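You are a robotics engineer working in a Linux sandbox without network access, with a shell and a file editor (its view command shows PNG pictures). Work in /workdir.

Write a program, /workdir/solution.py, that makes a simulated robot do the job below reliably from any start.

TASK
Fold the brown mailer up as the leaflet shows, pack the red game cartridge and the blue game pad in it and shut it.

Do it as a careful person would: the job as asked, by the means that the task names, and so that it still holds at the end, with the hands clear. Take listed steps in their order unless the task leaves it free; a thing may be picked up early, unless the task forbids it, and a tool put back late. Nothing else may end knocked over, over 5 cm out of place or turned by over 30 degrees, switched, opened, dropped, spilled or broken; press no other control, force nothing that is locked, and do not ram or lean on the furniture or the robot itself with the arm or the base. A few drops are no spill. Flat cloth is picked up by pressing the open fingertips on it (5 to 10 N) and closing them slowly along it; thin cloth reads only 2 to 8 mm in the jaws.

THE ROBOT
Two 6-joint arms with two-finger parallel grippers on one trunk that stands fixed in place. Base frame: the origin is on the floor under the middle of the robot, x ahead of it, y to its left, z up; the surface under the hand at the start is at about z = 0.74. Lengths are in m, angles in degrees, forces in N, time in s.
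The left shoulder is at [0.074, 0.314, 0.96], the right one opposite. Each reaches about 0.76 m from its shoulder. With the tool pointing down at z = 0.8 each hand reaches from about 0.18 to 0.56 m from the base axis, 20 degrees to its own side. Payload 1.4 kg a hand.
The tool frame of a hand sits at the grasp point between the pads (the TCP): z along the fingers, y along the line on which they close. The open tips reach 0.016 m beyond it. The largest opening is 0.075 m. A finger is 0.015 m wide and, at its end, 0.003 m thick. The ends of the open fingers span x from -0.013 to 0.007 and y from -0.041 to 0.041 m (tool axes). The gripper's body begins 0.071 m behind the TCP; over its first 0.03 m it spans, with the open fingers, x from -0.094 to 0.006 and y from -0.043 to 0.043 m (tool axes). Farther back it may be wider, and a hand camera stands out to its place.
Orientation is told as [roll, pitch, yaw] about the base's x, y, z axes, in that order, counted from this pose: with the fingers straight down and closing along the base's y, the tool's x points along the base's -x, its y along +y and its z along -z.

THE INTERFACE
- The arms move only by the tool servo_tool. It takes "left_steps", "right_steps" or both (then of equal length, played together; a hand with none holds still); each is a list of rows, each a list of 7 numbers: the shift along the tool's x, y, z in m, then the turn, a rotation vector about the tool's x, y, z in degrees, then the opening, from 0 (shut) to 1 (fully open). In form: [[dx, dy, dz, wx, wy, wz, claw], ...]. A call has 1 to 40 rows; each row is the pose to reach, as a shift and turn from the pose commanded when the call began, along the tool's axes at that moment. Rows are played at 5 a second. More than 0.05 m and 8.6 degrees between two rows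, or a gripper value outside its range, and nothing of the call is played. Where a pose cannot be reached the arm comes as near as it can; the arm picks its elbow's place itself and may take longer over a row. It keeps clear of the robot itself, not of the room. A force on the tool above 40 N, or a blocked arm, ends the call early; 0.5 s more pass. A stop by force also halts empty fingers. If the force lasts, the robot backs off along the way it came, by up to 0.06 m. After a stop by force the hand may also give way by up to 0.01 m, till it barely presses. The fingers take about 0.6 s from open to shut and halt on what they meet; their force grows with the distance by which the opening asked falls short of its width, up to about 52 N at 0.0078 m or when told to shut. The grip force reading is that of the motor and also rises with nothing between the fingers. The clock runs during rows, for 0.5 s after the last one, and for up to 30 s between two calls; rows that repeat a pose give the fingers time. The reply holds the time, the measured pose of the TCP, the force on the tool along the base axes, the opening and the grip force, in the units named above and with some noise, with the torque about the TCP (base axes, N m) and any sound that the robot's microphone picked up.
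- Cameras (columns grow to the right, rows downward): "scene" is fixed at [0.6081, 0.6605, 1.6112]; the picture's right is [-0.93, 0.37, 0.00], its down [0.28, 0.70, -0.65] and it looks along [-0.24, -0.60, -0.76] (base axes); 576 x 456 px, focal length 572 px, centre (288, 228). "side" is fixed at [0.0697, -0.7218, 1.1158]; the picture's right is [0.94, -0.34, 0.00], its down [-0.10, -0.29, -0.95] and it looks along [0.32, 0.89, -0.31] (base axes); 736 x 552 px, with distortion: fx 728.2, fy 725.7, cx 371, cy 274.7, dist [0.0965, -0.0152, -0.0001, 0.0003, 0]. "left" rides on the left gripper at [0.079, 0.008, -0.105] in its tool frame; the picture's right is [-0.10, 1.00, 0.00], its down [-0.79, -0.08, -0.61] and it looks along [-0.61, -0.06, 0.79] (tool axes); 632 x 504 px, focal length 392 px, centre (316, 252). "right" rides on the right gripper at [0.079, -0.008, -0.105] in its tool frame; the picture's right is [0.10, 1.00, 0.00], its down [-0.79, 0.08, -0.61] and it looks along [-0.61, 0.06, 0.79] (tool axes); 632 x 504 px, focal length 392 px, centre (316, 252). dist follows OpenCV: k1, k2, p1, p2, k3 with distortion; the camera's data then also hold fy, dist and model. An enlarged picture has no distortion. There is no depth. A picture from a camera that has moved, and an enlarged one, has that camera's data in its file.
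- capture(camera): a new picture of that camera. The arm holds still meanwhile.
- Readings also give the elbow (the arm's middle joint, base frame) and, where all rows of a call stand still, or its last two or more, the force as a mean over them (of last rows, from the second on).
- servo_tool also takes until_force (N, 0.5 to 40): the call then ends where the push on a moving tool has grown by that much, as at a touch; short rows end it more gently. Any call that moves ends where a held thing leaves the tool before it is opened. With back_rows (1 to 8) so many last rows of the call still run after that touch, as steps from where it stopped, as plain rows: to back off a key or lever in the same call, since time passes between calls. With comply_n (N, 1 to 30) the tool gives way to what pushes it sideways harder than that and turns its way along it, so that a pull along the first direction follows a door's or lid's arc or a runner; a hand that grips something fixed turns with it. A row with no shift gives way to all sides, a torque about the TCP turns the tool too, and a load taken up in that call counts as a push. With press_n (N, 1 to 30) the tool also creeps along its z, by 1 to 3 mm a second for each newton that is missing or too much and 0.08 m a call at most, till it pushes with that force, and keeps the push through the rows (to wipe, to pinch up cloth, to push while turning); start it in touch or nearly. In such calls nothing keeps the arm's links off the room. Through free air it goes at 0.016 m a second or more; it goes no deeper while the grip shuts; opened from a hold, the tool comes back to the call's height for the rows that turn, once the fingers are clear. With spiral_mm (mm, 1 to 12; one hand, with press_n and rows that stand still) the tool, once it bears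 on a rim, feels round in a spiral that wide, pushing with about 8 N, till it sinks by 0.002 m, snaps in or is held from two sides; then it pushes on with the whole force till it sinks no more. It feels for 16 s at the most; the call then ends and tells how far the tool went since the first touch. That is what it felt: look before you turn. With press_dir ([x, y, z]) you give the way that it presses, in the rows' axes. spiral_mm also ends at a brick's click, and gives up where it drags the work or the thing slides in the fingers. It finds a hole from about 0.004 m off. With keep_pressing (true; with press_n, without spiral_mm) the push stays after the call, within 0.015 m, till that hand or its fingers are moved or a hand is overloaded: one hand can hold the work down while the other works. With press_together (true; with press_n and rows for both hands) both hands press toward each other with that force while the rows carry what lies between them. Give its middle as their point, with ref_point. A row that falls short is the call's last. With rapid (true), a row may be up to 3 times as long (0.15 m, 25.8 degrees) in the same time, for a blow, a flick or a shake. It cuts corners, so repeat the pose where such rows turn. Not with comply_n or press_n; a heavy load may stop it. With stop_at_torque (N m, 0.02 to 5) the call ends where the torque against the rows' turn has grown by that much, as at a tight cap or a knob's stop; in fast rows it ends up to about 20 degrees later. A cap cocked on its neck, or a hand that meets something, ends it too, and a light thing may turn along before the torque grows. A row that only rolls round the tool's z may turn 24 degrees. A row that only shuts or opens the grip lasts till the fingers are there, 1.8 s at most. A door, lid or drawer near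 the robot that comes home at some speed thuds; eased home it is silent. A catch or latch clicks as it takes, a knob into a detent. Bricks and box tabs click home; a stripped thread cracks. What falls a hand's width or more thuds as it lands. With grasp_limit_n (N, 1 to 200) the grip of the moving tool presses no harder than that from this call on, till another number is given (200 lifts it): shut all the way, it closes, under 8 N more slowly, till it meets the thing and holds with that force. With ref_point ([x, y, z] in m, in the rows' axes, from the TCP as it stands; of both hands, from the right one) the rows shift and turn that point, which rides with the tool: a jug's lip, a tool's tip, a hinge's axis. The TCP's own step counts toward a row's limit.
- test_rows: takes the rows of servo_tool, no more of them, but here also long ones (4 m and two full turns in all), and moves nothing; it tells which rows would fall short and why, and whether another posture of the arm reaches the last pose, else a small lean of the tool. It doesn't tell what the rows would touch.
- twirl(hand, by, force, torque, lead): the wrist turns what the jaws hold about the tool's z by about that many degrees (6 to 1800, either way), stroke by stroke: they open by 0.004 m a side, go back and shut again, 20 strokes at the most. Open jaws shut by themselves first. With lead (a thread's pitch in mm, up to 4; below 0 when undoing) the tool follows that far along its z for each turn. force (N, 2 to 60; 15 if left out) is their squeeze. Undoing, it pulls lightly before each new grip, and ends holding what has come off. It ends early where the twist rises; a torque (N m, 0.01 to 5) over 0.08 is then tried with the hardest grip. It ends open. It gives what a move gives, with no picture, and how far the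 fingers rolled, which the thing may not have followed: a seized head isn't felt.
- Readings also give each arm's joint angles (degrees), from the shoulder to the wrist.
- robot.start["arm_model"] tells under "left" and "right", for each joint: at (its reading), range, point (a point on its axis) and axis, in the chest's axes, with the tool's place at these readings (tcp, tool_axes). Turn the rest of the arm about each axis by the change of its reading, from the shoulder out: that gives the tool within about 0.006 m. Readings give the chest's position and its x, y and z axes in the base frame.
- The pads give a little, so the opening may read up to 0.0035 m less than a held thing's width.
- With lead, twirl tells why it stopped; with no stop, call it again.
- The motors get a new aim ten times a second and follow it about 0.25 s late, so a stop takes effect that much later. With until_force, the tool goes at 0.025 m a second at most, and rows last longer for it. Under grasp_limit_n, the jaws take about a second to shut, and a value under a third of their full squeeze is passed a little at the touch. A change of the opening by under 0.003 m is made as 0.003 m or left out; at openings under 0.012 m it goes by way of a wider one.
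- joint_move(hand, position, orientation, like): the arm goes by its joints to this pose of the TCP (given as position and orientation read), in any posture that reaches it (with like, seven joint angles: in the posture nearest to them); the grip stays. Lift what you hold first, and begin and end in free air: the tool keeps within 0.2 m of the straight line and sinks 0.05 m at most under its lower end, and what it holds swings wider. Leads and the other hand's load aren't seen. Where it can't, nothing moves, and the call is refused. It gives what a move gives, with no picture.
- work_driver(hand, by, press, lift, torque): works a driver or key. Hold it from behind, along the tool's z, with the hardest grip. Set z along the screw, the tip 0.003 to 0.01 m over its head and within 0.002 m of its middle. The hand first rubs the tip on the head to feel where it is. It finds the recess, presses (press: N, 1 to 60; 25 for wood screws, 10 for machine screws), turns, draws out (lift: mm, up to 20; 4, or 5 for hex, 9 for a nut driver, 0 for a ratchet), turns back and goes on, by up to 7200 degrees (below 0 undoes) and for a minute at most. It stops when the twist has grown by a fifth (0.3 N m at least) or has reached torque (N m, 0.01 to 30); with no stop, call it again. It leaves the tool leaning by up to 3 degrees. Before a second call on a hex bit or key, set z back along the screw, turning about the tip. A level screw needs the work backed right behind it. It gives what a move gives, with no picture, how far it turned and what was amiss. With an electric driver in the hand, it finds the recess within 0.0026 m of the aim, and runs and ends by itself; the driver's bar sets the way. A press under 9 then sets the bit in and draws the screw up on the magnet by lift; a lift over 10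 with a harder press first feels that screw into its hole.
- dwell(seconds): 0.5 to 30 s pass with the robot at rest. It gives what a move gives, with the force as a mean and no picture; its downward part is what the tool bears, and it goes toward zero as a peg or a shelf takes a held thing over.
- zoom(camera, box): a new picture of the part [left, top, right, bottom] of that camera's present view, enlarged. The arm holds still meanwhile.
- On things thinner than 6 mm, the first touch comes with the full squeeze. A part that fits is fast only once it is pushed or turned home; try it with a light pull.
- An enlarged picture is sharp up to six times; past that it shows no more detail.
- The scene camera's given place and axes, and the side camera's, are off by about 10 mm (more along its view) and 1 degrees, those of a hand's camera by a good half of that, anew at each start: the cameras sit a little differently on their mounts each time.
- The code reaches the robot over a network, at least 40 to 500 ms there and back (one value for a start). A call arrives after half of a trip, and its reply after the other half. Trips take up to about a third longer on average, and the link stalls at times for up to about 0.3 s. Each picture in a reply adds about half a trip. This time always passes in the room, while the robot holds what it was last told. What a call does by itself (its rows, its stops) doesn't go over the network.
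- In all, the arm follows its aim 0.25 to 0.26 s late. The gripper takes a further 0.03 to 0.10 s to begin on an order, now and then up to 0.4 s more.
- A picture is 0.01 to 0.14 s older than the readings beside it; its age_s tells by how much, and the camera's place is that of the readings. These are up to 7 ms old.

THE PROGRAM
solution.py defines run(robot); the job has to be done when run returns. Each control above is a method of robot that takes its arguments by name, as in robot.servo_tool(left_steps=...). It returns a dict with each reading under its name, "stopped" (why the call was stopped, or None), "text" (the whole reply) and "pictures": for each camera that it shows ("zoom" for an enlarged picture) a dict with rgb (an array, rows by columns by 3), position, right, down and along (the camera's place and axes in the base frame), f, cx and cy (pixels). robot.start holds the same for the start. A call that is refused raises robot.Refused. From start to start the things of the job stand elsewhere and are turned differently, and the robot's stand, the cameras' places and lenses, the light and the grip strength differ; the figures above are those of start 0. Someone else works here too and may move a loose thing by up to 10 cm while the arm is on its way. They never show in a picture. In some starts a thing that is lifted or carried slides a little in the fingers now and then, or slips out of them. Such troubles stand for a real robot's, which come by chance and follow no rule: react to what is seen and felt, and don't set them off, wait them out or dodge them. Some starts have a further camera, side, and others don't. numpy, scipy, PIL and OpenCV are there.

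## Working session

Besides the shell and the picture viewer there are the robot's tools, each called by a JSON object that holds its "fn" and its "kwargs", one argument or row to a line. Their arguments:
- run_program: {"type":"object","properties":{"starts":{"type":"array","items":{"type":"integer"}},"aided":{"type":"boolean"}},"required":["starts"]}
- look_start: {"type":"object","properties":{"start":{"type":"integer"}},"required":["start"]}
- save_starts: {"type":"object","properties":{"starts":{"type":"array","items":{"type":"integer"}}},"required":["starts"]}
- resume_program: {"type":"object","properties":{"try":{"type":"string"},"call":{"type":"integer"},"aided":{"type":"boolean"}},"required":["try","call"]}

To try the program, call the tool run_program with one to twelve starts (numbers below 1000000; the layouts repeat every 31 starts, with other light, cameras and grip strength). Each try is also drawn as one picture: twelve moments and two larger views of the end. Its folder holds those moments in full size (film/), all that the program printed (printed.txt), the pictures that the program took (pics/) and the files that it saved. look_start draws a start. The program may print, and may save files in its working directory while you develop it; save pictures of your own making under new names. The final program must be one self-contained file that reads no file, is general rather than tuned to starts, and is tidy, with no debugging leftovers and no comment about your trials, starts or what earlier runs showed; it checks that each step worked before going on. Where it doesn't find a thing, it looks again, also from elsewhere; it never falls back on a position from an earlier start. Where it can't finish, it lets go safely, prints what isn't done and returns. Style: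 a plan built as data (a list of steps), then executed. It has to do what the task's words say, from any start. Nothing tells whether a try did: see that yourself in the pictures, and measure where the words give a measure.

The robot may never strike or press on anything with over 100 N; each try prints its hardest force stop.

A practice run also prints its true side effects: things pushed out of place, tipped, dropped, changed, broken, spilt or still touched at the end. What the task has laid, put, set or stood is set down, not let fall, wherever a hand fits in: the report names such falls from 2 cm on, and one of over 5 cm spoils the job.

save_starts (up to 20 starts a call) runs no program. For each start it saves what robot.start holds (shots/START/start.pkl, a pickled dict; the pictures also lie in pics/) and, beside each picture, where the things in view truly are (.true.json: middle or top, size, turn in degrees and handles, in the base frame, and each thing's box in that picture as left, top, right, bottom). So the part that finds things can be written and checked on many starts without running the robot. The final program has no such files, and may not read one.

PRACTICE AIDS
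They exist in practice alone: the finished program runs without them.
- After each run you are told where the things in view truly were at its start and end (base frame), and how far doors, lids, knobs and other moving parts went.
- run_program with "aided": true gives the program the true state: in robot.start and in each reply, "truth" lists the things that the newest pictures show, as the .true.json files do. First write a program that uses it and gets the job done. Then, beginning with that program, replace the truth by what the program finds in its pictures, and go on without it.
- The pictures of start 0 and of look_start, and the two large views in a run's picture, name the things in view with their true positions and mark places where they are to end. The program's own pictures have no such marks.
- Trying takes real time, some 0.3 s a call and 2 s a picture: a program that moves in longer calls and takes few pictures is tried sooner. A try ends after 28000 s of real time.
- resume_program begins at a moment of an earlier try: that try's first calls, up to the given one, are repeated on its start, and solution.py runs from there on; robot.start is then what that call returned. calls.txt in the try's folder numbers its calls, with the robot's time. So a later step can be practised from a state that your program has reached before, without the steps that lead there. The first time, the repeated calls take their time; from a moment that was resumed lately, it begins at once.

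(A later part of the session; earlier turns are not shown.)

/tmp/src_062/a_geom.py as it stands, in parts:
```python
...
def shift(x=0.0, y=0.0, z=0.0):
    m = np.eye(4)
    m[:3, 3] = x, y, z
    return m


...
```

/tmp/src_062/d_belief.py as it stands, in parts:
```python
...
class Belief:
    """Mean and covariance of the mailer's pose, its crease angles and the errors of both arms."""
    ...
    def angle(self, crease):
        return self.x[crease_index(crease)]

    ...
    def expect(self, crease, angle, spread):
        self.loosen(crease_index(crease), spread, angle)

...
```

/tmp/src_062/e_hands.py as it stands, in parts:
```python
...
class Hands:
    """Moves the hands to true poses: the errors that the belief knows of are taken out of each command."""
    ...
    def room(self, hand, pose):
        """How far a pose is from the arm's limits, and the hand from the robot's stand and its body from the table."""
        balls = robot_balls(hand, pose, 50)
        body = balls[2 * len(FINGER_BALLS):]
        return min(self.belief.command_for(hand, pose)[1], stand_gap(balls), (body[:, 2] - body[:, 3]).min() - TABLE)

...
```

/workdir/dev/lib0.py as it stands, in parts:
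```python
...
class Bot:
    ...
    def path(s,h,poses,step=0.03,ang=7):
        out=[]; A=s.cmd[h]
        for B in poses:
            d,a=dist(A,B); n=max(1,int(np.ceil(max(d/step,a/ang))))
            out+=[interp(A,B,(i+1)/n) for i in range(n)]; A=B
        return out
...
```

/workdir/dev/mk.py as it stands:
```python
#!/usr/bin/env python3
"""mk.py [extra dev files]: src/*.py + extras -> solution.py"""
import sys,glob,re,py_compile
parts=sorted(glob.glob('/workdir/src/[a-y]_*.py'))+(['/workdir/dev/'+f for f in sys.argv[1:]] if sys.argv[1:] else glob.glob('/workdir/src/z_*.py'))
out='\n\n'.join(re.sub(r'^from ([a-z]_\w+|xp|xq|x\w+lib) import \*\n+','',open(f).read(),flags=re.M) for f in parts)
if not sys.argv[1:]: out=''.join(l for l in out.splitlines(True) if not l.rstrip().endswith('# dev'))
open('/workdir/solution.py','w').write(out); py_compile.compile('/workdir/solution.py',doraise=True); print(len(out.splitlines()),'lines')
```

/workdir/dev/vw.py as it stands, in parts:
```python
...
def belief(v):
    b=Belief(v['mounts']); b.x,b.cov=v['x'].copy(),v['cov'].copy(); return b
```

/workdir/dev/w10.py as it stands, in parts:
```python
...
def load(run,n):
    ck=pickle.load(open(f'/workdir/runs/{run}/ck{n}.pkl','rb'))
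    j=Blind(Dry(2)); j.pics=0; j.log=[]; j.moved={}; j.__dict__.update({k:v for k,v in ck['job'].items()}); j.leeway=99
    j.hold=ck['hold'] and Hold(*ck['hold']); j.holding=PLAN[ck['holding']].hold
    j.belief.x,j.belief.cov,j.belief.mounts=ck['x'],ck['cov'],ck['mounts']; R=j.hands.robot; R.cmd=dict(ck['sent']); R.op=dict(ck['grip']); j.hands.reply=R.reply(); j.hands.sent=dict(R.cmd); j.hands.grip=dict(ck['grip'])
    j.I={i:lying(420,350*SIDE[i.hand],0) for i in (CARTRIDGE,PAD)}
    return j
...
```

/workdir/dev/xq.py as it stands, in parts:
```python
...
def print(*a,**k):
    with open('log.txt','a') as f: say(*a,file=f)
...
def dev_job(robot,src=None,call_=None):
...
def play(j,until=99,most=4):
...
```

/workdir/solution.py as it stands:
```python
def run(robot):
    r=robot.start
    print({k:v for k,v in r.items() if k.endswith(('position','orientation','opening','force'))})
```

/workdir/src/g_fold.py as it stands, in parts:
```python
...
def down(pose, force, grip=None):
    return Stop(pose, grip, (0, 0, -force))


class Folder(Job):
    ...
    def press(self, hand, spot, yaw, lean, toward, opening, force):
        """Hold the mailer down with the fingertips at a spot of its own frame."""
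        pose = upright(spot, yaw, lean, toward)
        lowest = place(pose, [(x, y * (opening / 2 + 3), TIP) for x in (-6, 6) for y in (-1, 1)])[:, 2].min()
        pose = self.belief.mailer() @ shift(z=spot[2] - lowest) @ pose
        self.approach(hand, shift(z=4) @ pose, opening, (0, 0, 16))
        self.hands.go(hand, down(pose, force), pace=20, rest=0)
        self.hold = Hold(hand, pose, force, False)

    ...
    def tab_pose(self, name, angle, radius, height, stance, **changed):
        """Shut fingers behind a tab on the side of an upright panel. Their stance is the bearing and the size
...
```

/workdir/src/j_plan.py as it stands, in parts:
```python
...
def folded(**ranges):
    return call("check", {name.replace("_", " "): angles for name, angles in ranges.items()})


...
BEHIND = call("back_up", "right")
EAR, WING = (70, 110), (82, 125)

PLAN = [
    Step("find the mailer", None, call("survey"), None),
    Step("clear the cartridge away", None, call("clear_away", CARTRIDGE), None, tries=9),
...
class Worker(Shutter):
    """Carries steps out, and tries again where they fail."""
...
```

```bash
cd /workdir && for f in runs/062*/log.txt runs/077_start197/log.txt; do echo "## $f"; awk '/^== 9 /{p=1; next} /^== 10 /{exit} p' $f | grep -E "holds|behind|sweep|Rfroear -|fold the" | cut -c1-130 | head -8; done; git log --oneline 2>/dev/null | head -3; grep -n "front ear\|{wall} ear" dev/solution_0*.py | head -20
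```

```text
## runs/062_start104/log.txt
## runs/062_start114/log.txt
  #205 holds op2.6 | bac 71.6 Lbacear -1 Loutwal 0.6 Lfroear -13.3 x 397 yaw -82 til 0
  #208 behind r42 b-32 y-1 Fr-0.6 Ft-0.1 op0.0 | 
  #209 sweep 7 r35 b15 y-2 Fr-0.9 Ft1.5 op0.0 | Rfroear 28.4
  #210 sweep 55 r30 b51 y-1 Fr-0.2 Ft2.2 op0.0 | Rfroear 64.7 Lfroear -12.4 y 18
  #211 sweep 91 r38 b102 y-5 Fr-0.1 Ft1.6 op0.0 | Rfroear 112.5
  #212 sweep 131 r34 b132 y-3 Fr0.1 Ft1.5 op0.0 | Rfroear 145.8
## runs/062_start117/log.txt
  #197 holds op2.5 | bac 71.1 Lbacear -0.9 Loutwal 0.9 fro 89.7 Lfroear -10.1 x 407 y 0 yaw -85 til 0
  see#199 r q0.72 d[ 0.   1.2 -0.1] e[-4.1  3.   0.7] Rfroear -14>-12~1.4(-23.4)!
  #200 behind r41 b-32 y-1 Fr-0.2 Ft0.0 op0.0 | 
  #201 sweep 7 r34 b15 y-1 Fr-0.6 Ft1.5 op0.0 | Rfroear 26.1 Lfroear -8.8 x 408 y 1 yaw -84
  #202 sweep 55 r30 b52 y-1 Fr-0.1 Ft1.6 op0.0 | Rfroear 65.4
  #203 sweep 92 r32 b93 y-2 Fr-0.0 Ft1.8 op0.0 | Rfroear 106.4
  #204 sweep 131 r32 b138 y-2 Fr0.1 Ft1.3 op0.0 | Rfroear 152
## runs/062_start120/log.txt
  #198 holds op2.6 | Lfroear -9.9 Loutwal 0.6 bac 71.2 Lbacear -1.3 x 396 y 11 yaw -87 til 0
  see#200 r q0.82 d[-0.9  1.4 -0.3] e[ 0.5 -7.8 -1.7] Rfroear -14>-12~1.5(-23.9)!
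  see#204 r q0.82 d[-0.1 -0.3 -0.2] e[ 0.3 -8.1 -1.9] Rfroear -12>-11~1.2(-23.9)!
  #205 behind r42 b-30 y-1 Fr-0.8 Ft-0.2 op0.0 | fro 89.5
  #206 sweep 9 r35 b17 y-1 Fr-0.7 Ft1.4 op0.0 | Rfroear 30.5 Lfroear -8.9 x 397
  #207 sweep 57 r30 b50 y-0 Fr-0.2 Ft2.0 op0.0 | Rfroear 66.2
  #208 sweep 90 r37 b99 y-4 Fr-0.2 Ft1.6 op0.0 | Rfroear 111
  #209 sweep 131 r32 b133 y-1 Fr0.1 Ft1.4 op0.0 | Rfroear 146.6
## runs/062_start124/log.txt
  #207 holds op2.7 | bac 71.8 Lfroear -8.9 Loutwal 0.6 Lbacear -1.2 x 407 y -3 yaw -87 til 0
  #210 behind r40 b-32 y-1 Fr-0.1 Ft-0.1 op0.0 | fro 89.5 y -2
  #211 sweep 7 r33 b12 y0 Fr-0.3 Ft1.3 op0.0 | Rfroear 25.6 Lfroear -8 x 409 yaw -86
  #212 sweep 52 r29 b42 y1 Fr-0.3 Ft1.9 op0.0 | Rfroear 57.7 y -1
  #213 sweep 82 r26 b80 y0 Fr0.3 Ft2.2 op0.0 | Rfroear 99.8
  #214 sweep 120 r27 b127 y-1 Fr0.9 Ft1.8 op0.0 | Rfroear 148.8
  #215 sweep 131 r31 b136 y-0 Fr0.1 Ft1.4 op0.0 | Rfroear 154.1
## runs/062_start125/log.txt
  #182 holds op2.6 | Lbacear -1.1 Loutwal 0.6 Lfroear -17 bac 71.9 fro 89.3 x 392 y 2 yaw -85 til 0
  #185 behind r41 b-32 y-1 Fr-0.1 Ft0.1 op0.0 | x 393 y 3
  #186 sweep 7 r34 b15 y0 Fr-0.6 Ft1.1 op0.0 | Rfroear 26.9
  #187 sweep 55 r31 b48 y0 Fr-0.5 Ft1.7 op0.0 | Rfroear 60.6 x 394 y 4 yaw -84
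  #188 sweep 88 r34 b92 y-2 Fr-0.1 Ft1.8 op0.0 | Rfroear 104.9
  #189 sweep 131 r33 b137 y-1 Fr-0.1 Ft1.1 op0.0 | Rfroear 151.9 yaw -85
## runs/062_start126/log.txt
  #234 holds op2.6 | Lfroear -8.8 Loutwal 0.7 bac 71 Lbacear -1 x 396 y -3 yaw -85 til 0
  #237 behind r42 b-33 y1 Fr-0.0 Ft-0.0 op0.0 | fro 89.8 yaw -84
  #238 sweep 7 r33 b15 y1 Fr-0.3 Ft1.0 op0.0 | Rfroear 27.5 x 397 y -2
  #239 sweep 55 r31 b45 y1 Fr-0.5 Ft1.7 op0.0 | Rfroear 58.4
  #240 sweep 85 r36 b91 y-3 Fr-0.1 Ft1.7 op0.0 | Rfroear 102.7
  #241 sweep 131 r32 b135 y-2 Fr0.2 Ft1.3 op0.0 | Rfroear 151.2
## runs/062_start128/log.txt
  #209 holds op2.6 | Lbacear -1.1 bac 72.2 Loutwal 0.6 Lfroear -9.3 x 402 y 8 yaw -85 til 0
  see#211 r q0.75 d[-0.5  1.5 -0.1] e[-4.4 -4.3 -1.2] Rfroear -14>-13~1.3(-24.0)! Lfroear -14>-14~6.1(-8.9)!
  #212 behind r42 b-33 y-0 Fr-0.2 Ft0.0 op0.0 | 
  #213 sweep 7 r34 b14 y1 Fr-0.3 Ft1.2 op0.0 | Rfroear 26.7 Lfroear -8.2 x 403 y 9 yaw -84
  #214 sweep 54 r30 b44 y1 Fr-0.6 Ft1.8 op0.0 | Rfroear 58.6
  #215 sweep 84 r27 b83 y1 Fr0.2 Ft1.8 op0.0 | Rfroear 100.5
  #216 sweep 123 r28 b129 y0 Fr0.4 Ft1.4 op0.0 | Rfroear 146.3
## runs/062_start135/log.txt
  #216 holds op2.6 | Lbacear -1.3 bac 71.8 Loutwal 0.7 Lfroear -9.8 x 433 y 3 yaw -88 til 0
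  #220 behind r42 b-34 y-1 Fr-0.4 Ft-0.1 op0.0 | 
  #221 sweep 7 r34 b18 y-2 Fr-0.5 Ft1.4 op0.0 | Rfroear 28.5 Lfroear -8.3 x 434 yaw -87
  #222 sweep 58 r30 b52 y-1 Fr-0.3 Ft2.1 op0.0 | Rfroear 65.2 y 4
  #223 sweep 92 r36 b102 y-5 Fr0.1 Ft1.6 op0.0 | Rfroear 114.4
  #224 sweep 131 r34 b133 y-4 Fr0.3 Ft1.6 op0.0 | Rfroear 147.9
## runs/062_start141/log.txt
  #197 holds op2.6 | bac 71.9 Lbacear -1 Loutwal 0.6 Lfroear -10.7 x 396 y 12 yaw -84 til 0
  #200 behind r41 b-31 y0 Fr-0.1 Ft-0.1 op0.0 | 
  #201 sweep 7 r34 b15 y-0 Fr-0.6 Ft1.3 op0.0 | Rfroear 26.7 Lfroear -9.6 x 397 y 13 yaw -83
  #202 sweep 55 r30 b47 y-0 Fr-0.4 Ft2.1 op0.0 | Rfroear 62.8
  #203 sweep 87 r35 b97 y-5 Fr0.0 Ft1.8 op0.0 | Rfroear 110.7
  #204 sweep 131 r32 b137 y-3 Fr0.4 Ft1.4 op0.0 | Rfroear 154.3
## runs/062_start143/log.txt
  #188 holds op2.5 | Lbacear -1.2 Lfroear -10.8 bac 72.1 Loutwal 0.7 x 381 y -5 yaw -87 til 0
  #194 behind r40 b-43 y0 Fr0.0 Ft0.1 op0.0 | 
  #195 sweep -2 r30 b5 y-1 Fr0.3 Ft1.3 op0.0 | Lfroear -9.8 Rfroear 21.4 x 382 yaw -86
  #196 sweep 45 r29 b35 y-1 Fr-0.4 Ft2.0 op0.0 | Rfroear 50.3 x 383 y -3 yaw -85
  #197 sweep 75 r29 b82 y-2 Fr0.6 Ft1.6 op0.0 | Rfroear 97 x 384
  #198 sweep 122 r32 b123 y-1 Fr0.1 Ft1.6 op0.0 | Rfroear 140.6 x 383 y -4 yaw -86
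  #199 sweep 131 r31 b135 y1 Fr-0.2 Ft1.0 op0.0 | Rfroear 152.4
## runs/062_start144/log.txt
  #204 holds op2.4 | Loutwal 0.7 Lfroear -9.4 Lbacear -1.4 bac 71.9 x 406 y 12 yaw -85 til 0
  #208 behind r40 b-36 y-1 Fr-0.6 Ft-0.1 op0.0 | fro 89.3 yaw -84
  #209 sweep 7 r34 b13 y-1 Fr-0.7 Ft1.5 op0.0 | Rfroear 25 x 407 y 13
  #210 sweep 53 r29 b44 y-0 Fr-0.4 Ft2.3 op0.0 | Rfroear 60.1 yaw -83
  #211 sweep 84 r37 b95 y-5 Fr-0.2 Ft1.7 op0.0 | Rfroear 108.3 x 408
  #212 sweep 131 r32 b136 y-2 Fr0.1 Ft1.3 op0.0 | Rfroear 152.1 x 407 yaw -84
## runs/077_start197/log.txt
  #216 holds op2.6 | bac 71.6 Lbacear -1 Loutwal 0.7 fro 89.5 Lfroear -9.3 x 430 yaw -86 til 0
  #220 behind r42 b-33 y-2 Fr-0.6 Ft-0.0 op0.0 | 
  #221 sweep 7 r36 b15 y-1 Fr-0.9 Ft1.4 op0.0 | Rfroear 27.3 Lfroear -8 x 431 y 0 yaw -85
  #222 sweep 55 r30 b49 y-2 Fr-0.4 Ft2.2 op0.0 | Rfroear 65.2
  #223 sweep 89 r37 b100 y-6 Fr0.2 Ft1.7 op0.0 | Rfroear 113.8
  #224 sweep 131 r32 b135 y-3 Fr0.4 Ft1.4 op0.0 | Rfroear 149.9
dev/solution_073.py:155:        "front ear": ("front", 80, [(x, -y) for x, y in ear[::-1]]),
dev/solution_073.py:1336:        for ear in (f"{side} {wall} ear" for side in HANDS):
dev/solution_073.py:1421:            self.belief.expect(side + " front ear", -15, 10)
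dev/solution_073.py:1565:        name, peak = f"{side} {wall} ear", 131
dev/solution_073.py:1616:        for crease, angle in zip((*SIDE_CREASES, "front ear", "back ear"), (90, 75, 105, 90, 90)):
dev/solution_073.py:1926:    Step("fold the right front ear in", BY_FRONT, call("fold_ear", "right", "front"), folded(right_front_ear=EAR)),
dev/solution_073.py:1929:    Step("fold the left front ear in", BY_RIGHT_SIDE, call("fold_ear", "left", "front"), folded(left_front_ear=EAR)),
dev/solution_076.py:155:        "front ear": ("front", 80, [(x, -y) for x, y in ear[::-1]]),
dev/solution_076.py:1336:        for ear in (f"{side} {wall} ear" for side in HANDS):
dev/solution_076.py:1421:            self.belief.expect(side + " front ear", -15, 10)
dev/solution_076.py:1565:        name, peak = f"{side} {wall} ear", 131
dev/solution_076.py:1616:        for crease, angle in zip((*SIDE_CREASES, "front ear", "back ear"), (90, 75, 105, 90, 90)):
dev/solution_076.py:1950:    Step("fold the right front ear in", BY_FRONT, call("fold_ear", "right", "front"), folded(right_front_ear=EAR)),
dev/solution_076.py:1953:    Step("fold the left front ear in", BY_RIGHT_SIDE, call("fold_ear", "left", "front"), folded(left_front_ear=EAR)),
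```

```bash
cd /workdir && cat src/d_belief.py
```

```text
from c_see import *

# ---------------------------------------------------------------- what is known of the mailer and the arms

POSE, ANGLES, PLAY = slice(0, 6), slice(6, 22), slice(22, 28)
ARM = {"left": slice(28, 45), "right": slice(45, 62)}
ARM_SPREAD = [1.5, 1.0, 1.0, 2.5, 2.5, 2.5, 2, 2, 2, 0.3, 0.3, 0.6, 0.6, 0.6, 0.15, 0.15, 0.15]
JOINT_SAG = np.array([0, 0.04, 0.12, 0.35, 0.6, 0.6])
FITS = 0.65


def crease_index(crease):
    return ANGLES.start + CREASES.index(crease)


def gravity_sag(hand, q):
    """How far the arm's own weight bends each joint beyond its reading."""
    frames = arm_frames(hand, q)
    spots = np.array([f[:3, 3] for f in frames[2:5]] + [place(frames[6], (-30, 0, -80))]) / 1000
    weights = np.outer([10.5, 6.4, 3.9, 6.9], (0, 0, -1))
    return JOINT_SAG * [np.cross(spots - f[:3, 3] / 1000, weights)[max(j - 2, 0) + (j > 1) - (j == 5):].sum(0) @ f[:3, axis]
                        for j, (f, (_, axis)) in enumerate(zip(frames, LINKS))]


class Belief:
    """Mean and covariance of the mailer's pose, its crease angles and the errors of both arms."""

    def __init__(self, mounts):
        self.mounts, self.nudged = mounts, None
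        self.scans = {}  # dev
        self.x = np.zeros(62)
        self.cov = np.diag(np.r_[np.zeros(28), ARM_SPREAD, ARM_SPREAD] ** 2)

    def mailer(self, x=None):
        p = (self.x if x is None else x)[POSE]
        return shift(p[0], p[1], TABLE + p[3]) @ spin(2, p[2]) @ spin(0, p[4]) @ spin(1, p[5])

    def angle(self, crease):
        return self.x[crease_index(crease)]

    def doubt(self, crease):
        return np.sqrt(np.diag(self.cov)[crease_index(crease)])

    def _base_error(self, hand, x):
        return arm_base(hand) @ motion([*x[ARM[hand]][6:11], 0]) @ inverse(arm_base(hand))

    def true_tool(self, hand, reading):
        q = joints_for(hand, reading)[0]
        return self._tool(hand, q + gravity_sag(hand, q), self.x)

    def _tool(self, hand, q, x):
        return self._base_error(hand, x) @ arm_frames(hand, q + x[ARM[hand]][:6] + x[PLAY])[-1]

    def _camera(self, hand, q, x):
        return self._tool(hand, q, x) @ self.mounts[hand] @ motion(x[ARM[hand]][11:])

    def command_for(self, hand, tool):
        """The reading at which the tool truly has this pose, and the room to the arm's limits there."""
        q = joints_for(hand, inverse(self._base_error(hand, self.x)) @ tool)[0]
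        reading = arm_frames(hand, q - gravity_sag(hand, q) - self.x[ARM[hand]][:6])[-1]
        return reading, min(joints_for(hand, reading)[1], joints_for(hand, tool)[1])

    def loosen(self, index, spread, value=None):
        """Forget what was known of one number."""
        self.cov[index, :] = self.cov[:, index] = 0
        self.cov[index, index] = spread ** 2
        if value is not None:
            self.x[index] = value

    def expect(self, crease, angle, spread):
        self.loosen(crease_index(crease), spread, angle)

    def put(self, pose, distance, angle):
        """Forget where the mailer was: it lies about at this place and heading."""
        for index, (value, spread) in enumerate(zip(pose, (distance, distance, angle))):
            self.loosen(index, spread, value)

    def jostle(self, distance, angle, bend=1.0):
        """The mailer may have shifted, turned and bent by about this much."""
        self.cov[:22, :22] += np.diag(np.r_[distance, distance, angle, 0, 0, 0, [bend] * len(CREASES)] ** 2)

    def _views(self, hand, q, x):
        """Poses that take each panel from the flat blank into the camera's frame."""
        return inverse(self._camera(hand, q, x)) @ self.mailer(x) @ panel_frames(x[ANGLES])

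    def worth(self, picture, camera, hidden, wanted):
        """How well a picture from this camera pose would tell the wanted numbers of the state."""
        views = inverse(camera) @ self.mailer() @ panel_frames(self.x[ANGLES])
        rims = rims_in_view(picture, views, self.x[ANGLES], hidden, np.arange(0, len(RIM_PANEL), 3))
        if len(rims) < 20:
            return -np.inf
        if self.nudged is None or (self.nudged[0] != self.x).any():
            self.nudged = self.x.copy(), np.array([self.mailer(x) @ panel_frames(x[ANGLES]) for x in self.x + 0.01 * np.eye(62)[:22]])
        edges = edges_of(picture, rims, views, silhouette(picture, views))
        jac = edge_slopes(picture, edges, inverse(camera) @ self.nudged[1])
        information = jac.T * (edges.share * np.where(edges.outer, 0.03, np.where(RIM_BEYOND[rims] < 0, 0.006, 0.003))) @ jac
        spread = np.maximum(np.diag(self.cov)[:22], 1e-4)
        spread[wanted] = np.maximum(spread[wanted], 25)
        return -np.log(np.diag(np.linalg.inv(information + np.diag(1 / spread)))[wanted] + 0.3).mean()

    def see(self, view, hand, reading, doubtful=()):
        """Fit the mailer to a view of a hand's camera; doubtful creases are tried at every angle.

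        Gives the share of the outline that fits, or None if too little shows. A poor fit changes nothing."""
        q = joints_for(hand, reading)[0]
        q = q + gravity_sag(hand, q)
        for index in range(PLAY.start, PLAY.stop):
            self.loosen(index, 0.15, 0.0)
        before, guess = (self.x.copy(), self.cov.copy()), self.x.copy()
        if doubtful:
            sure = np.flatnonzero(~np.isin(RIM_PANEL, sum(map(carried_by, doubtful), [])))
            guess = self._fit(view, hand, q, guess, sure, (10, 5, 2.5, 0))[0]
            for crease in doubtful:
                index = crease_index(crease)
                guess[index] = self._best_angle(view, hand, q, guess, crease)
                self.expect(crease, guess[index], 3)
        rims = np.arange(len(RIM_PANEL))
        x, cov, quality = self._fit(view, hand, q, guess, rims, (2.5, 0, 0, 0) if doubtful else (10, 5, 2.5, 0, 0, 0))
        for _ in range(2):
            if quality and quality < 0.92:
                again = self._fit(view, hand, q, x, rims, (20, 10, 5, 2.5, 0, 0, 0))
                if (again[2] or 0) < quality + 0.02:
                    break
                x, cov, quality = again
        self.x, self.cov = (x, cov) if quality and quality > FITS else before
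        self.x[PLAY] = 0
        return quality

    def _best_angle(self, view, hand, q, x, crease):
        """The angle of a crease at which its panels best explain the brown and the edges of the picture."""
        index, x, scores = crease_index(crease), x.copy(), []
        own = np.flatnonzero(np.isin(RIM_PANEL, carried_by(crease)))
        angles, card = np.arange(-40, 141, 2.5), cv2.resize(view.card, None, fx=0.5, fy=0.5, interpolation=cv2.INTER_AREA)
        for x[index] in angles:
            views = self._views(hand, q, x)
            rims = rims_in_view(view.picture, views, x[ANGLES], view.hidden, own)
            score = (silhouette(view.picture, views, 2) * card).sum() / 40
            if len(rims):
                edges = edges_of(view.picture, rims, views)
                score += edges.share @ (edge_strength(view, edges, np.arange(-2, 2.1, 0.5)).max(1) - 0.45)
            scores.append(score)
        unlikely = np.minimum((angles - self.x[index]) ** 2 / (self.cov[index, index] + 4), 10)
        self.scans[crease] = angles, np.array(scores), unlikely  # dev
        return angles[np.argmax(scores - unlikely)]

    def _fit(self, view, hand, q, guess, rims, blurs):
        """Mean, covariance and quality after these rims are laid on the picture's edges, from coarse to fine."""
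        values, vectors = np.linalg.eigh(self.cov)
        vectors, sizes = vectors[:, values > 1e-8], np.sqrt(values[values > 1e-8])
        root, z = vectors * sizes, (guess - self.x) @ vectors / sizes
        own = np.r_[0:28, ARM[hand]]
        own = own[np.diag(self.cov)[own] > 1e-8]
        for blur in blurs:
            x = self.x + root @ z
            views = self._views(hand, q, x)
            shown = rims_in_view(view.picture, views, x[ANGLES], view.hidden, rims)
            edges = len(shown) and edges_of(view.picture, shown, views, silhouette(view.picture, views))
            if not edges or edges.outer.sum() < 15:
                return guess, self.cov, None
            jac = edge_slopes(view.picture, edges, np.array([self._views(hand, q, x + 0.01 * np.eye(62)[i]) for i in own])) @ root[own]
            reach = 4 if not blur else int(min(7 * blur, 3 * norm(jac).max()) + 4)
            offsets = np.arange(-reach, reach + 0.01, 0.5)
            outline = outline_strength(view, edges, offsets, max(2 * blur, 3))
            if blur:
                z = self._scan(z, jac[edges.outer], (outline * edges.share[:, None])[edges.outer], offsets, blur)
            else:
                strength = edge_strength(view, edges, offsets) * np.where(edges.outer[:, None], np.clip(2 * outline, 0, 1), 0.6)
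                z, information, found = self._settle(z, jac, strength, edges.share, offsets)
        self.last = dict(edges=edges, found=found, rims=shown, views=self._views(hand, q, self.x + root @ z))  # dev
        return self.x + root @ z, root @ np.linalg.solve(information, root.T), found[edges.outer].mean()

    @staticmethod
    def _scan(z, jac, strength, offsets, blur):
        """Search along the ways in which the picture can differ most from what is expected."""
        ways = [way for way in np.linalg.eigh(jac.T @ jac)[1].T[::-1][:12] if np.percentile(abs(jac @ way), 98) > 0.4 * blur]
        rows, step = np.arange(len(jac)), np.zeros_like(z)
        for way in ways * 3:
            span = min(3.5, offsets[-1] / np.percentile(abs(jac @ way), 98))
            tried = step + np.linspace(-span, span, 41)[:, None] * way
            index = np.clip(np.round((tried @ jac.T - offsets[0]) * 2), 0, len(offsets) - 1).astype(int)
            step = tried[np.argmax(strength[rows, index].sum(1) - 0.5 * ((z + tried) ** 2).sum(1))]
        return z + step

    @staticmethod
    def _settle(z, jac, strength, share, offsets):
        """Least squares on the nearest edge to each rim point."""
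        inner = strength[:, 1:-1]
        peaks = (inner >= strength[:, :-2]) & (inner > strength[:, 2:])
        best = np.argmax(inner * peaks * np.exp(-(offsets[1:-1] / 2.5) ** 2), axis=1) + 1
        rows = np.arange(len(best))
        before, top, after = (strength[rows, best + k] for k in (-1, 0, 1))
        miss = offsets[best] + 0.25 * np.clip((before - after) / (before - 2 * top + after - 1e-9), -1, 1)
        step = np.zeros_like(z)
        for _ in range(4):
            weight = peaks[rows, best - 1] * (top > 0.15) * top * share / (1 + ((miss - jac @ step) / 1.5) ** 2) ** 2 / 2.5 ** 2
            information = jac.T * weight @ jac + np.eye(len(z))
            step = np.linalg.solve(information, jac.T * weight @ miss - z)
        return z + step, information, (weight > 0) & (abs(miss - jac @ step) < 2)
```

```bash
cd /workdir && cat runs/076_start192/printed.txt; cat runs/076_start189/printed.txt runs/076_start197/printed.txt; sed -n 150,160p runs/076_start192/calls.txt; grep -n "def pick" -A62 src/h_pack.py
```

```text
raise the back wall: stopped in row 3 (left hand): the force on the tool passed its limit at 40 N (the readings are from after the stop)
The mailer is folded, packed and shut.
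pack the cartridge: the red game cartridge is not in the fingers
The mailer is folded, packed and shut.
shut the lid: the right hand cannot reach [505. -23. 792.]
The mailer is folded, packed and shut.
150 294.8 s servo_tool
151 294.9 s capture
152 296.4 s servo_tool
153 297.4 s servo_tool
154 298.4 s servo_tool
155 300.4 s servo_tool
156 301.2 s joint_move
157 305.3 s servo_tool
158 310.1 s servo_tool
159 310.2 s capture
160 313.5 s servo_tool
59:    def pick(self, item, where, way):
60-        """Take an item just off the table. Gives the tool's pose in the item's frame."""
61-        hand, hands, pose = item.hand, self.hands, where @ grasp(*way[:2])
62-        if self.wall_gap(hand, pose) < 0:
63-            raise Trouble(f"the {item.name} lies too near the mailer")
64-        self.travel(hand, shift(z=25) @ pose, OPEN)
65-        hands.settle(hand, shift(z=25) @ pose, 1.5)
66-        hands.go(hand, hands.lead(hand, shift(z=25) @ pose) @ pose, pace=8)
67-        if hands.pose(hand)[2, 3] > pose[2, 3] + 7:
68-            raise Trouble(f"the fingers came down on the {item.name}")
69-        hands.settle(hand, pose, 1.5, 2)
70-        hands.go(hand, Stop(hands.aim(hand), 0), pace=8, rest=3)
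71-        held = inverse(where) @ hands.pose(hand)
72-        self.carried = item
73-        self.note(hand, f"picked {twist(inverse(pose) @ hands.pose(hand))}")  # dev
74-        self.carry(item, shift(z=20) @ pose)
75-        return shift(y=-held[1, 3]) @ spin(2, -atan2(-held[0, 1], held[1, 1])) @ held
76-
77-    def carry(self, item, *stops, **options):
78-        self.hands.go(item.hand, *stops, **options)
79-        if self.hands.opening(item.hand) < item.width - 8:
80-            raise Trouble(f"the {item.name} is not in the fingers")
81-
82-    def set_down(self, item, pose, lead, opening):
83-        self.carry(item, down(lead @ pose, 1), pace=5, rest=2)
84-        self.note(item.hand, f"put {twist(inverse(pose) @ self.hands.pose(item.hand))}")  # dev
85-        self.hands.set_grip(item.hand, opening, pace=6)
86-        self.carried = None
87-
88-    def clear_away(self, item):
89-        """Move an item to where it is in easy reach and clear of all that the mailer will do."""
90-        hand, hands, goal = item.hand, self.hands, self.across()
91-        swept = np.vstack([place(lying(*pose), RIM_POINT[::6]) for pose in np.linspace(self.belief.x[:3], goal, 9)])
92-        free = lambda spot: min(norm(swept[:, :2] - spot).min() - 85, norm(spot - goal[:2]) - 325)
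93-        where, way = self.hover(item)
94-        if free(where[:2, 3]) < 0 or way != GRASPS[0]:
95-            spots = [np.array((x, y * SIDE[hand])) for x in np.arange(goal[0], min(self.edge + 300, 541), 20) for y in range(340, item.farthest, 20)]
96-            spot = max(spots, key=lambda spot: min(free(spot), 10) - norm(spot - where[:2, 3]) / 50)
97-            held = self.pick(item, where, way)
98-            pose = self.roomiest(hand, [lying(*spot, yaw) @ held for yaw in (0, 30 * SIDE[hand])], lambda pose: [pose])
99-            self.carry(item, *self._leg(hand, hands.aim(hand), shift(z=20) @ pose), pace=25)
100-            hands.settle(hand, shift(z=20) @ pose, 2)
101-            self.set_down(item, pose, hands.lead(hand, shift(z=20) @ pose), OPEN)
102-            self.places[item] = pose @ inverse(held)
103-            if free(self.hover(item)[0][:2, 3]) < min(free(spot), 0) - 15:
104-                raise Trouble(f"the {item.name} is still in the way")
105-        self.stand_by(hand)
106-
107-    def make_handy(self, item):
108-        """See to it that an item can be taken the best way. The mailer makes room for one that lies against it or is hidden."""
109-        try:
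110-            where, way = self.hover(item)
111-            crowded = self.wall_gap(item.hand, where @ grasp(*way[:2])) < 5
112-        except Trouble:
113-            crowded = True
114-        if crowded:
115-            start = self.belief.x[:3].copy()
116-            self.lead_by_front(start, start - (0, 70 * SIDE[item.hand], 0))
117-            self.look(self.worker)
118-        if crowded or way != GRASPS[0]:
119-            self.clear_away(item)
120-            self.bring_home(exactly=False)
121-
```

```bash
cd /workdir && python3 - <<'EOF'
import re
p='src/g_fold.py'; s=open(p).read()
old='''        for ear in (f"{side} {wall} ear" for side in HANDS):
            if self.belief.angle(ear) < -10:
                self.belief.expect(ear, -14, 6)
'''
new='''        if self.belief.angle(f"{hand} {wall} ear") < -10:
            self.belief.expect(f"{hand} {wall} ear", -14, 6)
'''
assert old in s; s=s.replace(old,new)
old='''        name, peak = f"{side} {wall} ear", 131
        stance = {"back": ((28, 54, 92), (72, 50, 140)), "front": ((5, 32, -10), (15, 36, 15))}[wall]
        over = lambda a, radius=31, height=36: self.tab_pose(name, a, radius, height, stance)
'''
new='''        """Push an ear in from behind: farther round, and nearer to its crease, if it has sprung back before."""
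        name, peak = f"{side} {wall} ear", 131 + 3 * self.failures
        reach, stance = {"back": (31, ((28, 54, 92), (72, 50, 140))), "front": (29, ((5, 32, -10), (15, 36, 15)))}[wall]
        over = lambda a, radius=reach - 2 * self.failures, height=36: self.tab_pose(name, a, radius, height, stance)
'''
assert old in s; s=s.replace(old,new)
old='self.hands.go(hand, down(pose, force), pace=20, rest=0)'
assert old in s; s=s.replace(old,'self.hands.go(hand, down(pose, force), pace=10, rest=0)')
open(p,'w').write(s)
p='src/j_plan.py'; s=open(p).read()
old='''EAR, WING = (70, 110), (82, 125)
'''
new='''EAR, WING = (70, 110), (82, 125)
# While the front wall stands free, a rising side would bend it outward by an ear that sticks out.
FIRST_EAR = (80, 110)
'''
assert old in s; s=s.replace(old,new)
s=s.replace('folded(right_front_ear=EAR)','folded(right_front_ear=FIRST_EAR)')
open(p,'w').write(s)
EOF
cat > dev/w25.py <<'EOF'
import sys,pickle; sys.path[:0]=['/workdir/src','/workdir/dev']
from j_plan import *
ck=pickle.load(open('/workdir/runs/077_start191/ck212.pkl','rb'))
class R: pass
j=Worker.__new__(Worker); j.__dict__.update(ck['job']); j.hold=None
r=R(); r.start={**ck['reply'],'pictures':ck['lens']}; j.robot=r; j.belief=Belief(ck['mounts']); j.belief.x,j.belief.cov=ck['x'],ck['cov']; j.hands=Hands(r,j.belief)
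print(j.belief.angle('right front ear'),j.belief.angle('left front ear'),j.belief.x[:3])
st=((5,32,-10),(15,36,15))
for side in HANDS:
  for x in (360,375,390,422,450):
    out=[]
    for y,yaw in ((8,-90),(-20,-100),(-20,-80),(35,-100),(35,-80)):
        j.belief.x[:3]=x,y,yaw
        f=lambda a,r,h=36:j.tab_pose(side+' front ear',a,r,h,st)
        row=[]
        for b in (-33,-44):
            p=f(b,40); a=shift(*(f(b+5,62,50)-p)[:3,3])@p
            row.append(min(j.hands.room(side,p),j.hands.room(side,a)))
        row.append(min(j.hands.room(side,f(a,r)) for a in range(0,141,20) for r in (23,29)))
        out.append('/'.join(f'{v:.0f}' for v in row))
    print(side,x,out)
EOF
./run.sh dev/w25.py; cat > dev/y12.py <<'EOF'
from xq import *
def run(robot):
    j=dev_job(robot,'077_start191',212); play(j,13)
EOF
python3 dev/mk.py xq.py y12.py
```

```text
-23.875903872736036 -24.514425032379798 [398.56016254   4.39045068 -87.45440741]
left 360 ['39/37/45', '50/48/36', '32/27/41', '43/45/26', '28/27/36']
left 375 ['42/40/44', '51/52/34', '36/35/44', '42/44/25', '32/30/39']
left 390 ['46/44/42', '49/51/33', '39/38/47', '42/43/23', '35/34/43']
left 422 ['54/52/40', '45/47/30', '46/45/55', '40/42/21', '43/41/50']
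left 450 ['51/53/38', '40/42/28', '53/52/54', '36/38/20', '50/48/48']
right 360 ['39/38/47', '29/27/37', '46/46/29', '34/27/42', '51/49/38']
right 375 ['43/41/47', '33/31/40', '46/47/27', '37/36/46', '54/53/37']
right 390 ['47/45/45', '36/35/44', '45/46/26', '40/39/49', '53/54/35']
right 422 ['54/53/42', '44/42/51', '43/45/24', '48/47/53', '49/51/32']
right 450 ['54/54/40', '51/49/50', '41/43/22', '55/53/53', '44/46/30']
2174 lines
```

{"fn": "resume_program", "kwargs": {
  "try": "077_start191",
  "call": 212,
  "aided": true
}}

```text
start 191: the program ran to its end; ended at 638 s after 76 calls; force stops 0; side effects: post box back is still touched; post box left dust is still touched; post box left back ear is still touched; picture: runs/086_start191/film.png
truly, at the start (base frame, m): brown mailer middle [0.294, -0.028, 0.741], turned -103.0 degrees; red game cartridge middle [0.41, 0.248, 0.748], turned -61.0 degrees; brown mailer inside top [0.298, -0.029, 0.743], turned -103.0 degrees; blue game pad middle [0.48, -0.279, 0.748], turned -91.0 degrees; brown mailer left outer wall middle [0.319, 0.082, 0.741], turned to -0.0 degrees (shut 90.0, open 0.0); brown mailer right back ear middle [0.346, -0.144, 0.741], turned to 0.0 degrees (shut 90.0, open 0.0); brown mailer left wall top middle [0.327, 0.113, 0.741], turned to -0.0 degrees (shut 90.0, open 0.0); brown mailer left inner wall middle [0.334, 0.144, 0.741], turned to -0.0 degrees (shut 90.0, open 0.0); brown mailer right lid wing middle [0.424, -0.153, 0.741], turned to 0.0 degrees (shut 90.0, open 0.0); brown mailer left front ear middle [0.242, 0.088, 0.741], turned to -0.0 degrees (shut 90.0, open 0.0); brown mailer left back ear middle [0.391, 0.054, 0.741], turned to 0.0 degrees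 (shut 90.0, open 0.0); brown mailer right wall top middle [0.262, -0.169, 0.741], turned to -0.0 degrees (shut 90.0, open 0.0); brown mailer right inner wall middle [0.255, -0.2, 0.741], turned to -0.0 degrees (shut 90.0, open 0.0); brown mailer right outer wall middle [0.269, -0.138, 0.741], turned to -0.0 degrees (shut 90.0, open 0.0); brown mailer front wall middle [0.219, -0.011, 0.741], turned to 0.0 degrees (shut 90.0, open 0.0); brown mailer back wall middle [0.371, -0.045, 0.741], turned to -0.0 degrees (shut 90.0, open 0.0)
truly, at the end (base frame, m): brown mailer middle [0.405, 0.028, 0.742], turned -83.0 degrees; red game cartridge middle [0.41, 0.36, 0.748], turned -86.0 degrees; brown mailer inside top [0.409, 0.028, 0.743], turned -83.0 degrees; blue game pad middle [0.487, -0.333, 0.748], turned -86.0 degrees; brown mailer left back ear middle [0.442, 0.134, 0.769], turned to -0.2 degrees (shut 90.0, open 0.0); brown mailer left lid wing middle [0.446, 0.126, 0.847], turned to 0.6 degrees (shut 90.0, open 0.0); brown mailer left outer wall middle [0.391, 0.139, 0.742], turned to 0.8 degrees (shut 90.0, open 0.0); brown mailer back wall middle [0.455, 0.034, 0.771], turned to 88.0 degrees (shut 90.0, open 0.0); brown mailer right lid wing middle [0.469, -0.058, 0.847], turned to 0.6 degrees (shut 90.0, open 0.0); brown mailer lid middle [0.457, 0.034, 0.847], turned to -0.1 degrees (shut 90.0, open 0.0); brown mailer right wall top middle [0.415, -0.052, 0.8], turned to 81.2 degrees (shut 90.0, open 0.0); brown mailer left wall top middle [0.387, 0.171, 0.743], turned to 1.2 degrees (shut 90.0, open 0.0); brown mailer left front ear middle [0.337, 0.12, 0.769], turned to -17.7 degrees (shut 90.0, open 0.0); brown mailer right front ear middle [0.387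, -0.055, 0.77], turned to 89.4 degrees (shut 90.0, open 0.0); brown mailer right outer wall middle [0.415, -0.055, 0.771], turned to 89.6 degrees (shut 90.0, open 0.0); brown mailer right inner wall middle [0.414, -0.048, 0.772], turned to 98.0 degrees (shut 90.0, open 0.0)
truly, parts that move: brown mailer left outer wall turns from 90 (shut) to 0 (open) degrees: -0 at the start, -0.1 to 7.8 on the way, 0.8 at the end; brown mailer right back ear turns from 90 (shut) to 0 (open) degrees: 0 at the start, 0 to 136.4 on the way, 89.4 at the end; brown mailer left wall top turns from 90 (shut) to 0 (open) degrees: -0 at the start, -0 to 6 on the way, 1.2 at the end; brown mailer left inner wall turns from 90 (shut) to 0 (open) degrees: -0 at the start, -0 to 0.6 on the way, 0.6 at the end; brown mailer right lid wing turns from 90 (shut) to 0 (open) degrees: 0 at the start, 0 to 0.8 on the way, 0.6 at the end; brown mailer left front ear turns from 90 (shut) to 0 (open) degrees: -0 at the start, -48.4 to -0 on the way, -17.7 at the end; brown mailer left back ear turns from 90 (shut) to 0 (open) degrees: 0 at the start, -10.4 to 1.5 on the way, -0.2 at the end; brown mailer right wall top turns from 90 (shut) to 0 (open) degrees: -0 at the start, -0 to 99.2 on the way, 81.2 at the end
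ok 13
```

```bash
cd /workdir; cut -c1-170 runs/086_start191/log.txt
```

```text
  see#215 l q0.97 d[0. 0. 0.] e[ -5.4 -21.6  -3.4]
  #219 holds op2.6 | Lfroear -10.7 Lbacear -1.4 fro 89.8 bac 71.3 fla 30.3 Rfroear -24.7 x 404 y 26 yaw -84
  see#221 r q0.98 d[-0.3  0.2  0.1] e[ -6.7 -21.4  -3.3]
  #222 behind r43 b-45 y0 Fr-0.3 Ft-0.1 op0.0 | x 405
  #223 sweep -3 r30 b5 y0 Fr0.0 Ft1.0 op0.0 | Lfroear -9.4 Rfroear 21.2 y 27
  #224 sweep 45 r26 b29 y1 Fr-0.5 Ft2.0 op0.0 | Rfroear 48 x 406 yaw -83
  #225 sweep 69 r34 b77 y-3 Fr-0.1 Ft2.0 op0.0 | Rfroear 88.3 y 28
  #226 sweep 117 r32 b122 y-2 Fr-0.2 Ft1.5 op0.0 | Rfroear 137.1
  #227 sweep 131 r30 b131 y-1 Fr-0.0 Ft1.5 op0.0 | Rfroear 146.8 y 27
  #229 ear op0.0 | Rfroear 85.4 x 405 yaw -84
  see#231 r q0.72 d[ 1.3 -0.7  0.2] e[ -5.4 -23.1  -3.1] Rfroear 84>85~1.1(85.4)
== 10 fold the right front ear in ck231 t=502 cpu=2 [405.  27. -84.] Lfroear -9 fro 90 bac 71 fla 30? Rfroear 85 
  see#238 l q0.92 d[ 0.4 -0.1  0.3] e[ -5.1 -23.1  -2.8]
  #242 holds op2.4 | Lfroear -17.6 Lbacear 0.4 bac 87.7 y 28 yaw -83
  see#244 r q0.97 d[-2.4  0.3  0.1] e[ -7.5 -23.8  -3.7]
  shifted
  see#247 r q0.92 d[-0.5 -0.   0.1] e[ -8.  -23.9  -3.6]
  #248 behind r41 b-21 y2 Fr-0.7 Ft-1.0 op0.0 | 
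  #249 sweep 21 r32 b26 y-1 Fr-0.4 Ft1.3 op0.0 | Rbacear 36.1 Lbacear 1.4 x 403 yaw -84
  #250 sweep 66 r31 b66 y-1 Fr0.4 Ft1.0 op0.0 | Rbacear 73.5
  #251 sweep 106 r31 b103 y-2 Fr0.0 Ft1.2 op0.0 | Rbacear 111.6 x 404
  #252 sweep 131 r33 b129 y-0 Fr-0.4 Ft2.6 op0.0 | Rbacear 136.4
  #254 ear op0.0 | Rbacear 78.6 Lbacear 0.3 x 405 yaw -83
  see#256 r q0.81 d[-0.7 -0.4 -0. ] e[ -8.7 -24.3  -3.6] Rbacear 84>78~0.9(78.6)
== 11 fold the right back ear in ck256 t=560 cpu=12 [405.  28. -83.] Rbacear 79 Lfroear -18 fro 89 bac 88 fla 30? Rfroear 85 
  see#258 r q0.96 d[-0.2 -1.7  0.7] e[ -8.8 -26.   -3. ]
  shifted
  see#260 r q0.95 d[ 0.6 -0.3 -0. ] e[ -8.2 -26.3  -3. ]
  #261 tipped r152 b12 y0 Fr0.3 Ft-0.0 op0.0 | Loutwal 3.1 Lwaltop 6 x 406 y 29 til 10
  #263 lifted r100 b28 y2 Fr-0.5 Ft0.7 op0.0 | Loutwal 0.9 Lwaltop 1.3 Rwaltop 9.7 Rinnwal 8.7 Routwal 23.4 Lwin 1 x 405 y 28 til 0
  #264 sweep 62 r98 b61 y2 Fr0.9 Ft0.7 op0.0 | Rbacear 84.8 Rwaltop 8.3 Rinnwal 7.2 Routwal 54.5 yaw -84
  #265 sweep 92 r98 b90 y-0 Fr-0.6 Ft1.1 op0.0 | Rbacear 88.9 Rwaltop 6.6 Rinnwal 5.7 Routwal 85.4 Rfroear 89
  #266 curled r40 b111 y2 Fr-4.0 Ft2.2 op27.9 | Rwaltop 98.6 Rinnwal 40 Routwal 89.7 x 404
   TEXT 271 ['stopped in row 7 (right hand): the held thing left the tool; the commanded pose is now the measured one']
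  #273 slide 7 0 z20 g27.6 op8.8 | Rwaltop 73.8 Rinnwal 106.5 x 405 yaw -83
  #274 slide 7 11 z19 g28.4 op8.8 | 
  #275 slide 7 18 z17 g28.0 op8.8 | 
  #278 slide 200 0 z20 g8.5 op9.4 | Rwaltop 77.8 Rinnwal 102.5
   TEXT 279 ['heard: click']
  #279 slide 200 11 z18 g8.6 op9.4 | Rwaltop 80.4 Rinnwal 100
  #282 up op22.1 | Rinnwal 98.9
  #284 pressed op0.0 | 
  see#288 r q0.89 d[ 0.7  0.4 -0.1] e[ -7.6 -25.9  -3.1] Routwal 90>90~0.4(89.6) Rwaltop 90>90~3.0(81.2)! Rinnwal 90>90~3.0(98.0)!
== 12 fold the right side ck288 t=638 cpu=15 [405.  28. -83.] Rbacear 89? Lfroear -18 Rwaltop 81 Rinnwal 98 Routwal 90 fro 89? bac 88 fla 30? Rfroear 89 
END ok 13 [405.  28. -83.] Rbacear 89? Lfroear -18 Rwaltop 81 Rinnwal 98 Routwal 90 fro 89? bac 88 fla 30? Rfroear 89
```

```bash
cd /workdir && python3 dev/mk.py && cp solution.py dev/solution_087.py && diff dev/solution_076.py solution.py; grep -n "# dev\|truth\|open(" solution.py
```

```text
2050 lines
1304c1304
<         self.hands.go(hand, down(pose, force), pace=20, rest=0)
---
>         self.hands.go(hand, down(pose, force), pace=10, rest=0)
1336,1338c1336,1337
<         for ear in (f"{side} {wall} ear" for side in HANDS):
<             if self.belief.angle(ear) < -10:
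<                 self.belief.expect(ear, -14, 6)
---
>         if self.belief.angle(f"{hand} {wall} ear") < -10:
>             self.belief.expect(f"{hand} {wall} ear", -14, 6)
1565,1567c1564,1567
<         name, peak = f"{side} {wall} ear", 131
<         stance = {"back": ((28, 54, 92), (72, 50, 140)), "front": ((5, 32, -10), (15, 36, 15))}[wall]
<         over = lambda a, radius=31, height=36: self.tab_pose(name, a, radius, height, stance)
---
>         """Push an ear in from behind: farther round, and nearer to its crease, if it has sprung back before."""
>         name, peak = f"{side} {wall} ear", 131 + 3 * self.failures
>         reach, stance = {"back": (31, ((28, 54, 92), (72, 50, 140))), "front": (29, ((5, 32, -10), (15, 36, 15)))}[wall]
>         over = lambda a, radius=reach - 2 * self.failures, height=36: self.tab_pose(name, a, radius, height, stance)
1936a1937,1938
> # While the front wall stands free, a rising side would bend it outward by an ear that sticks out.
> FIRST_EAR = (80, 110)
1950c1952
<     Step("fold the right front ear in", BY_FRONT, call("fold_ear", "right", "front"), folded(right_front_ear=EAR)),
---
>     Step("fold the right front ear in", BY_FRONT, call("fold_ear", "right", "front"), folded(right_front_ear=FIRST_EAR)),
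```

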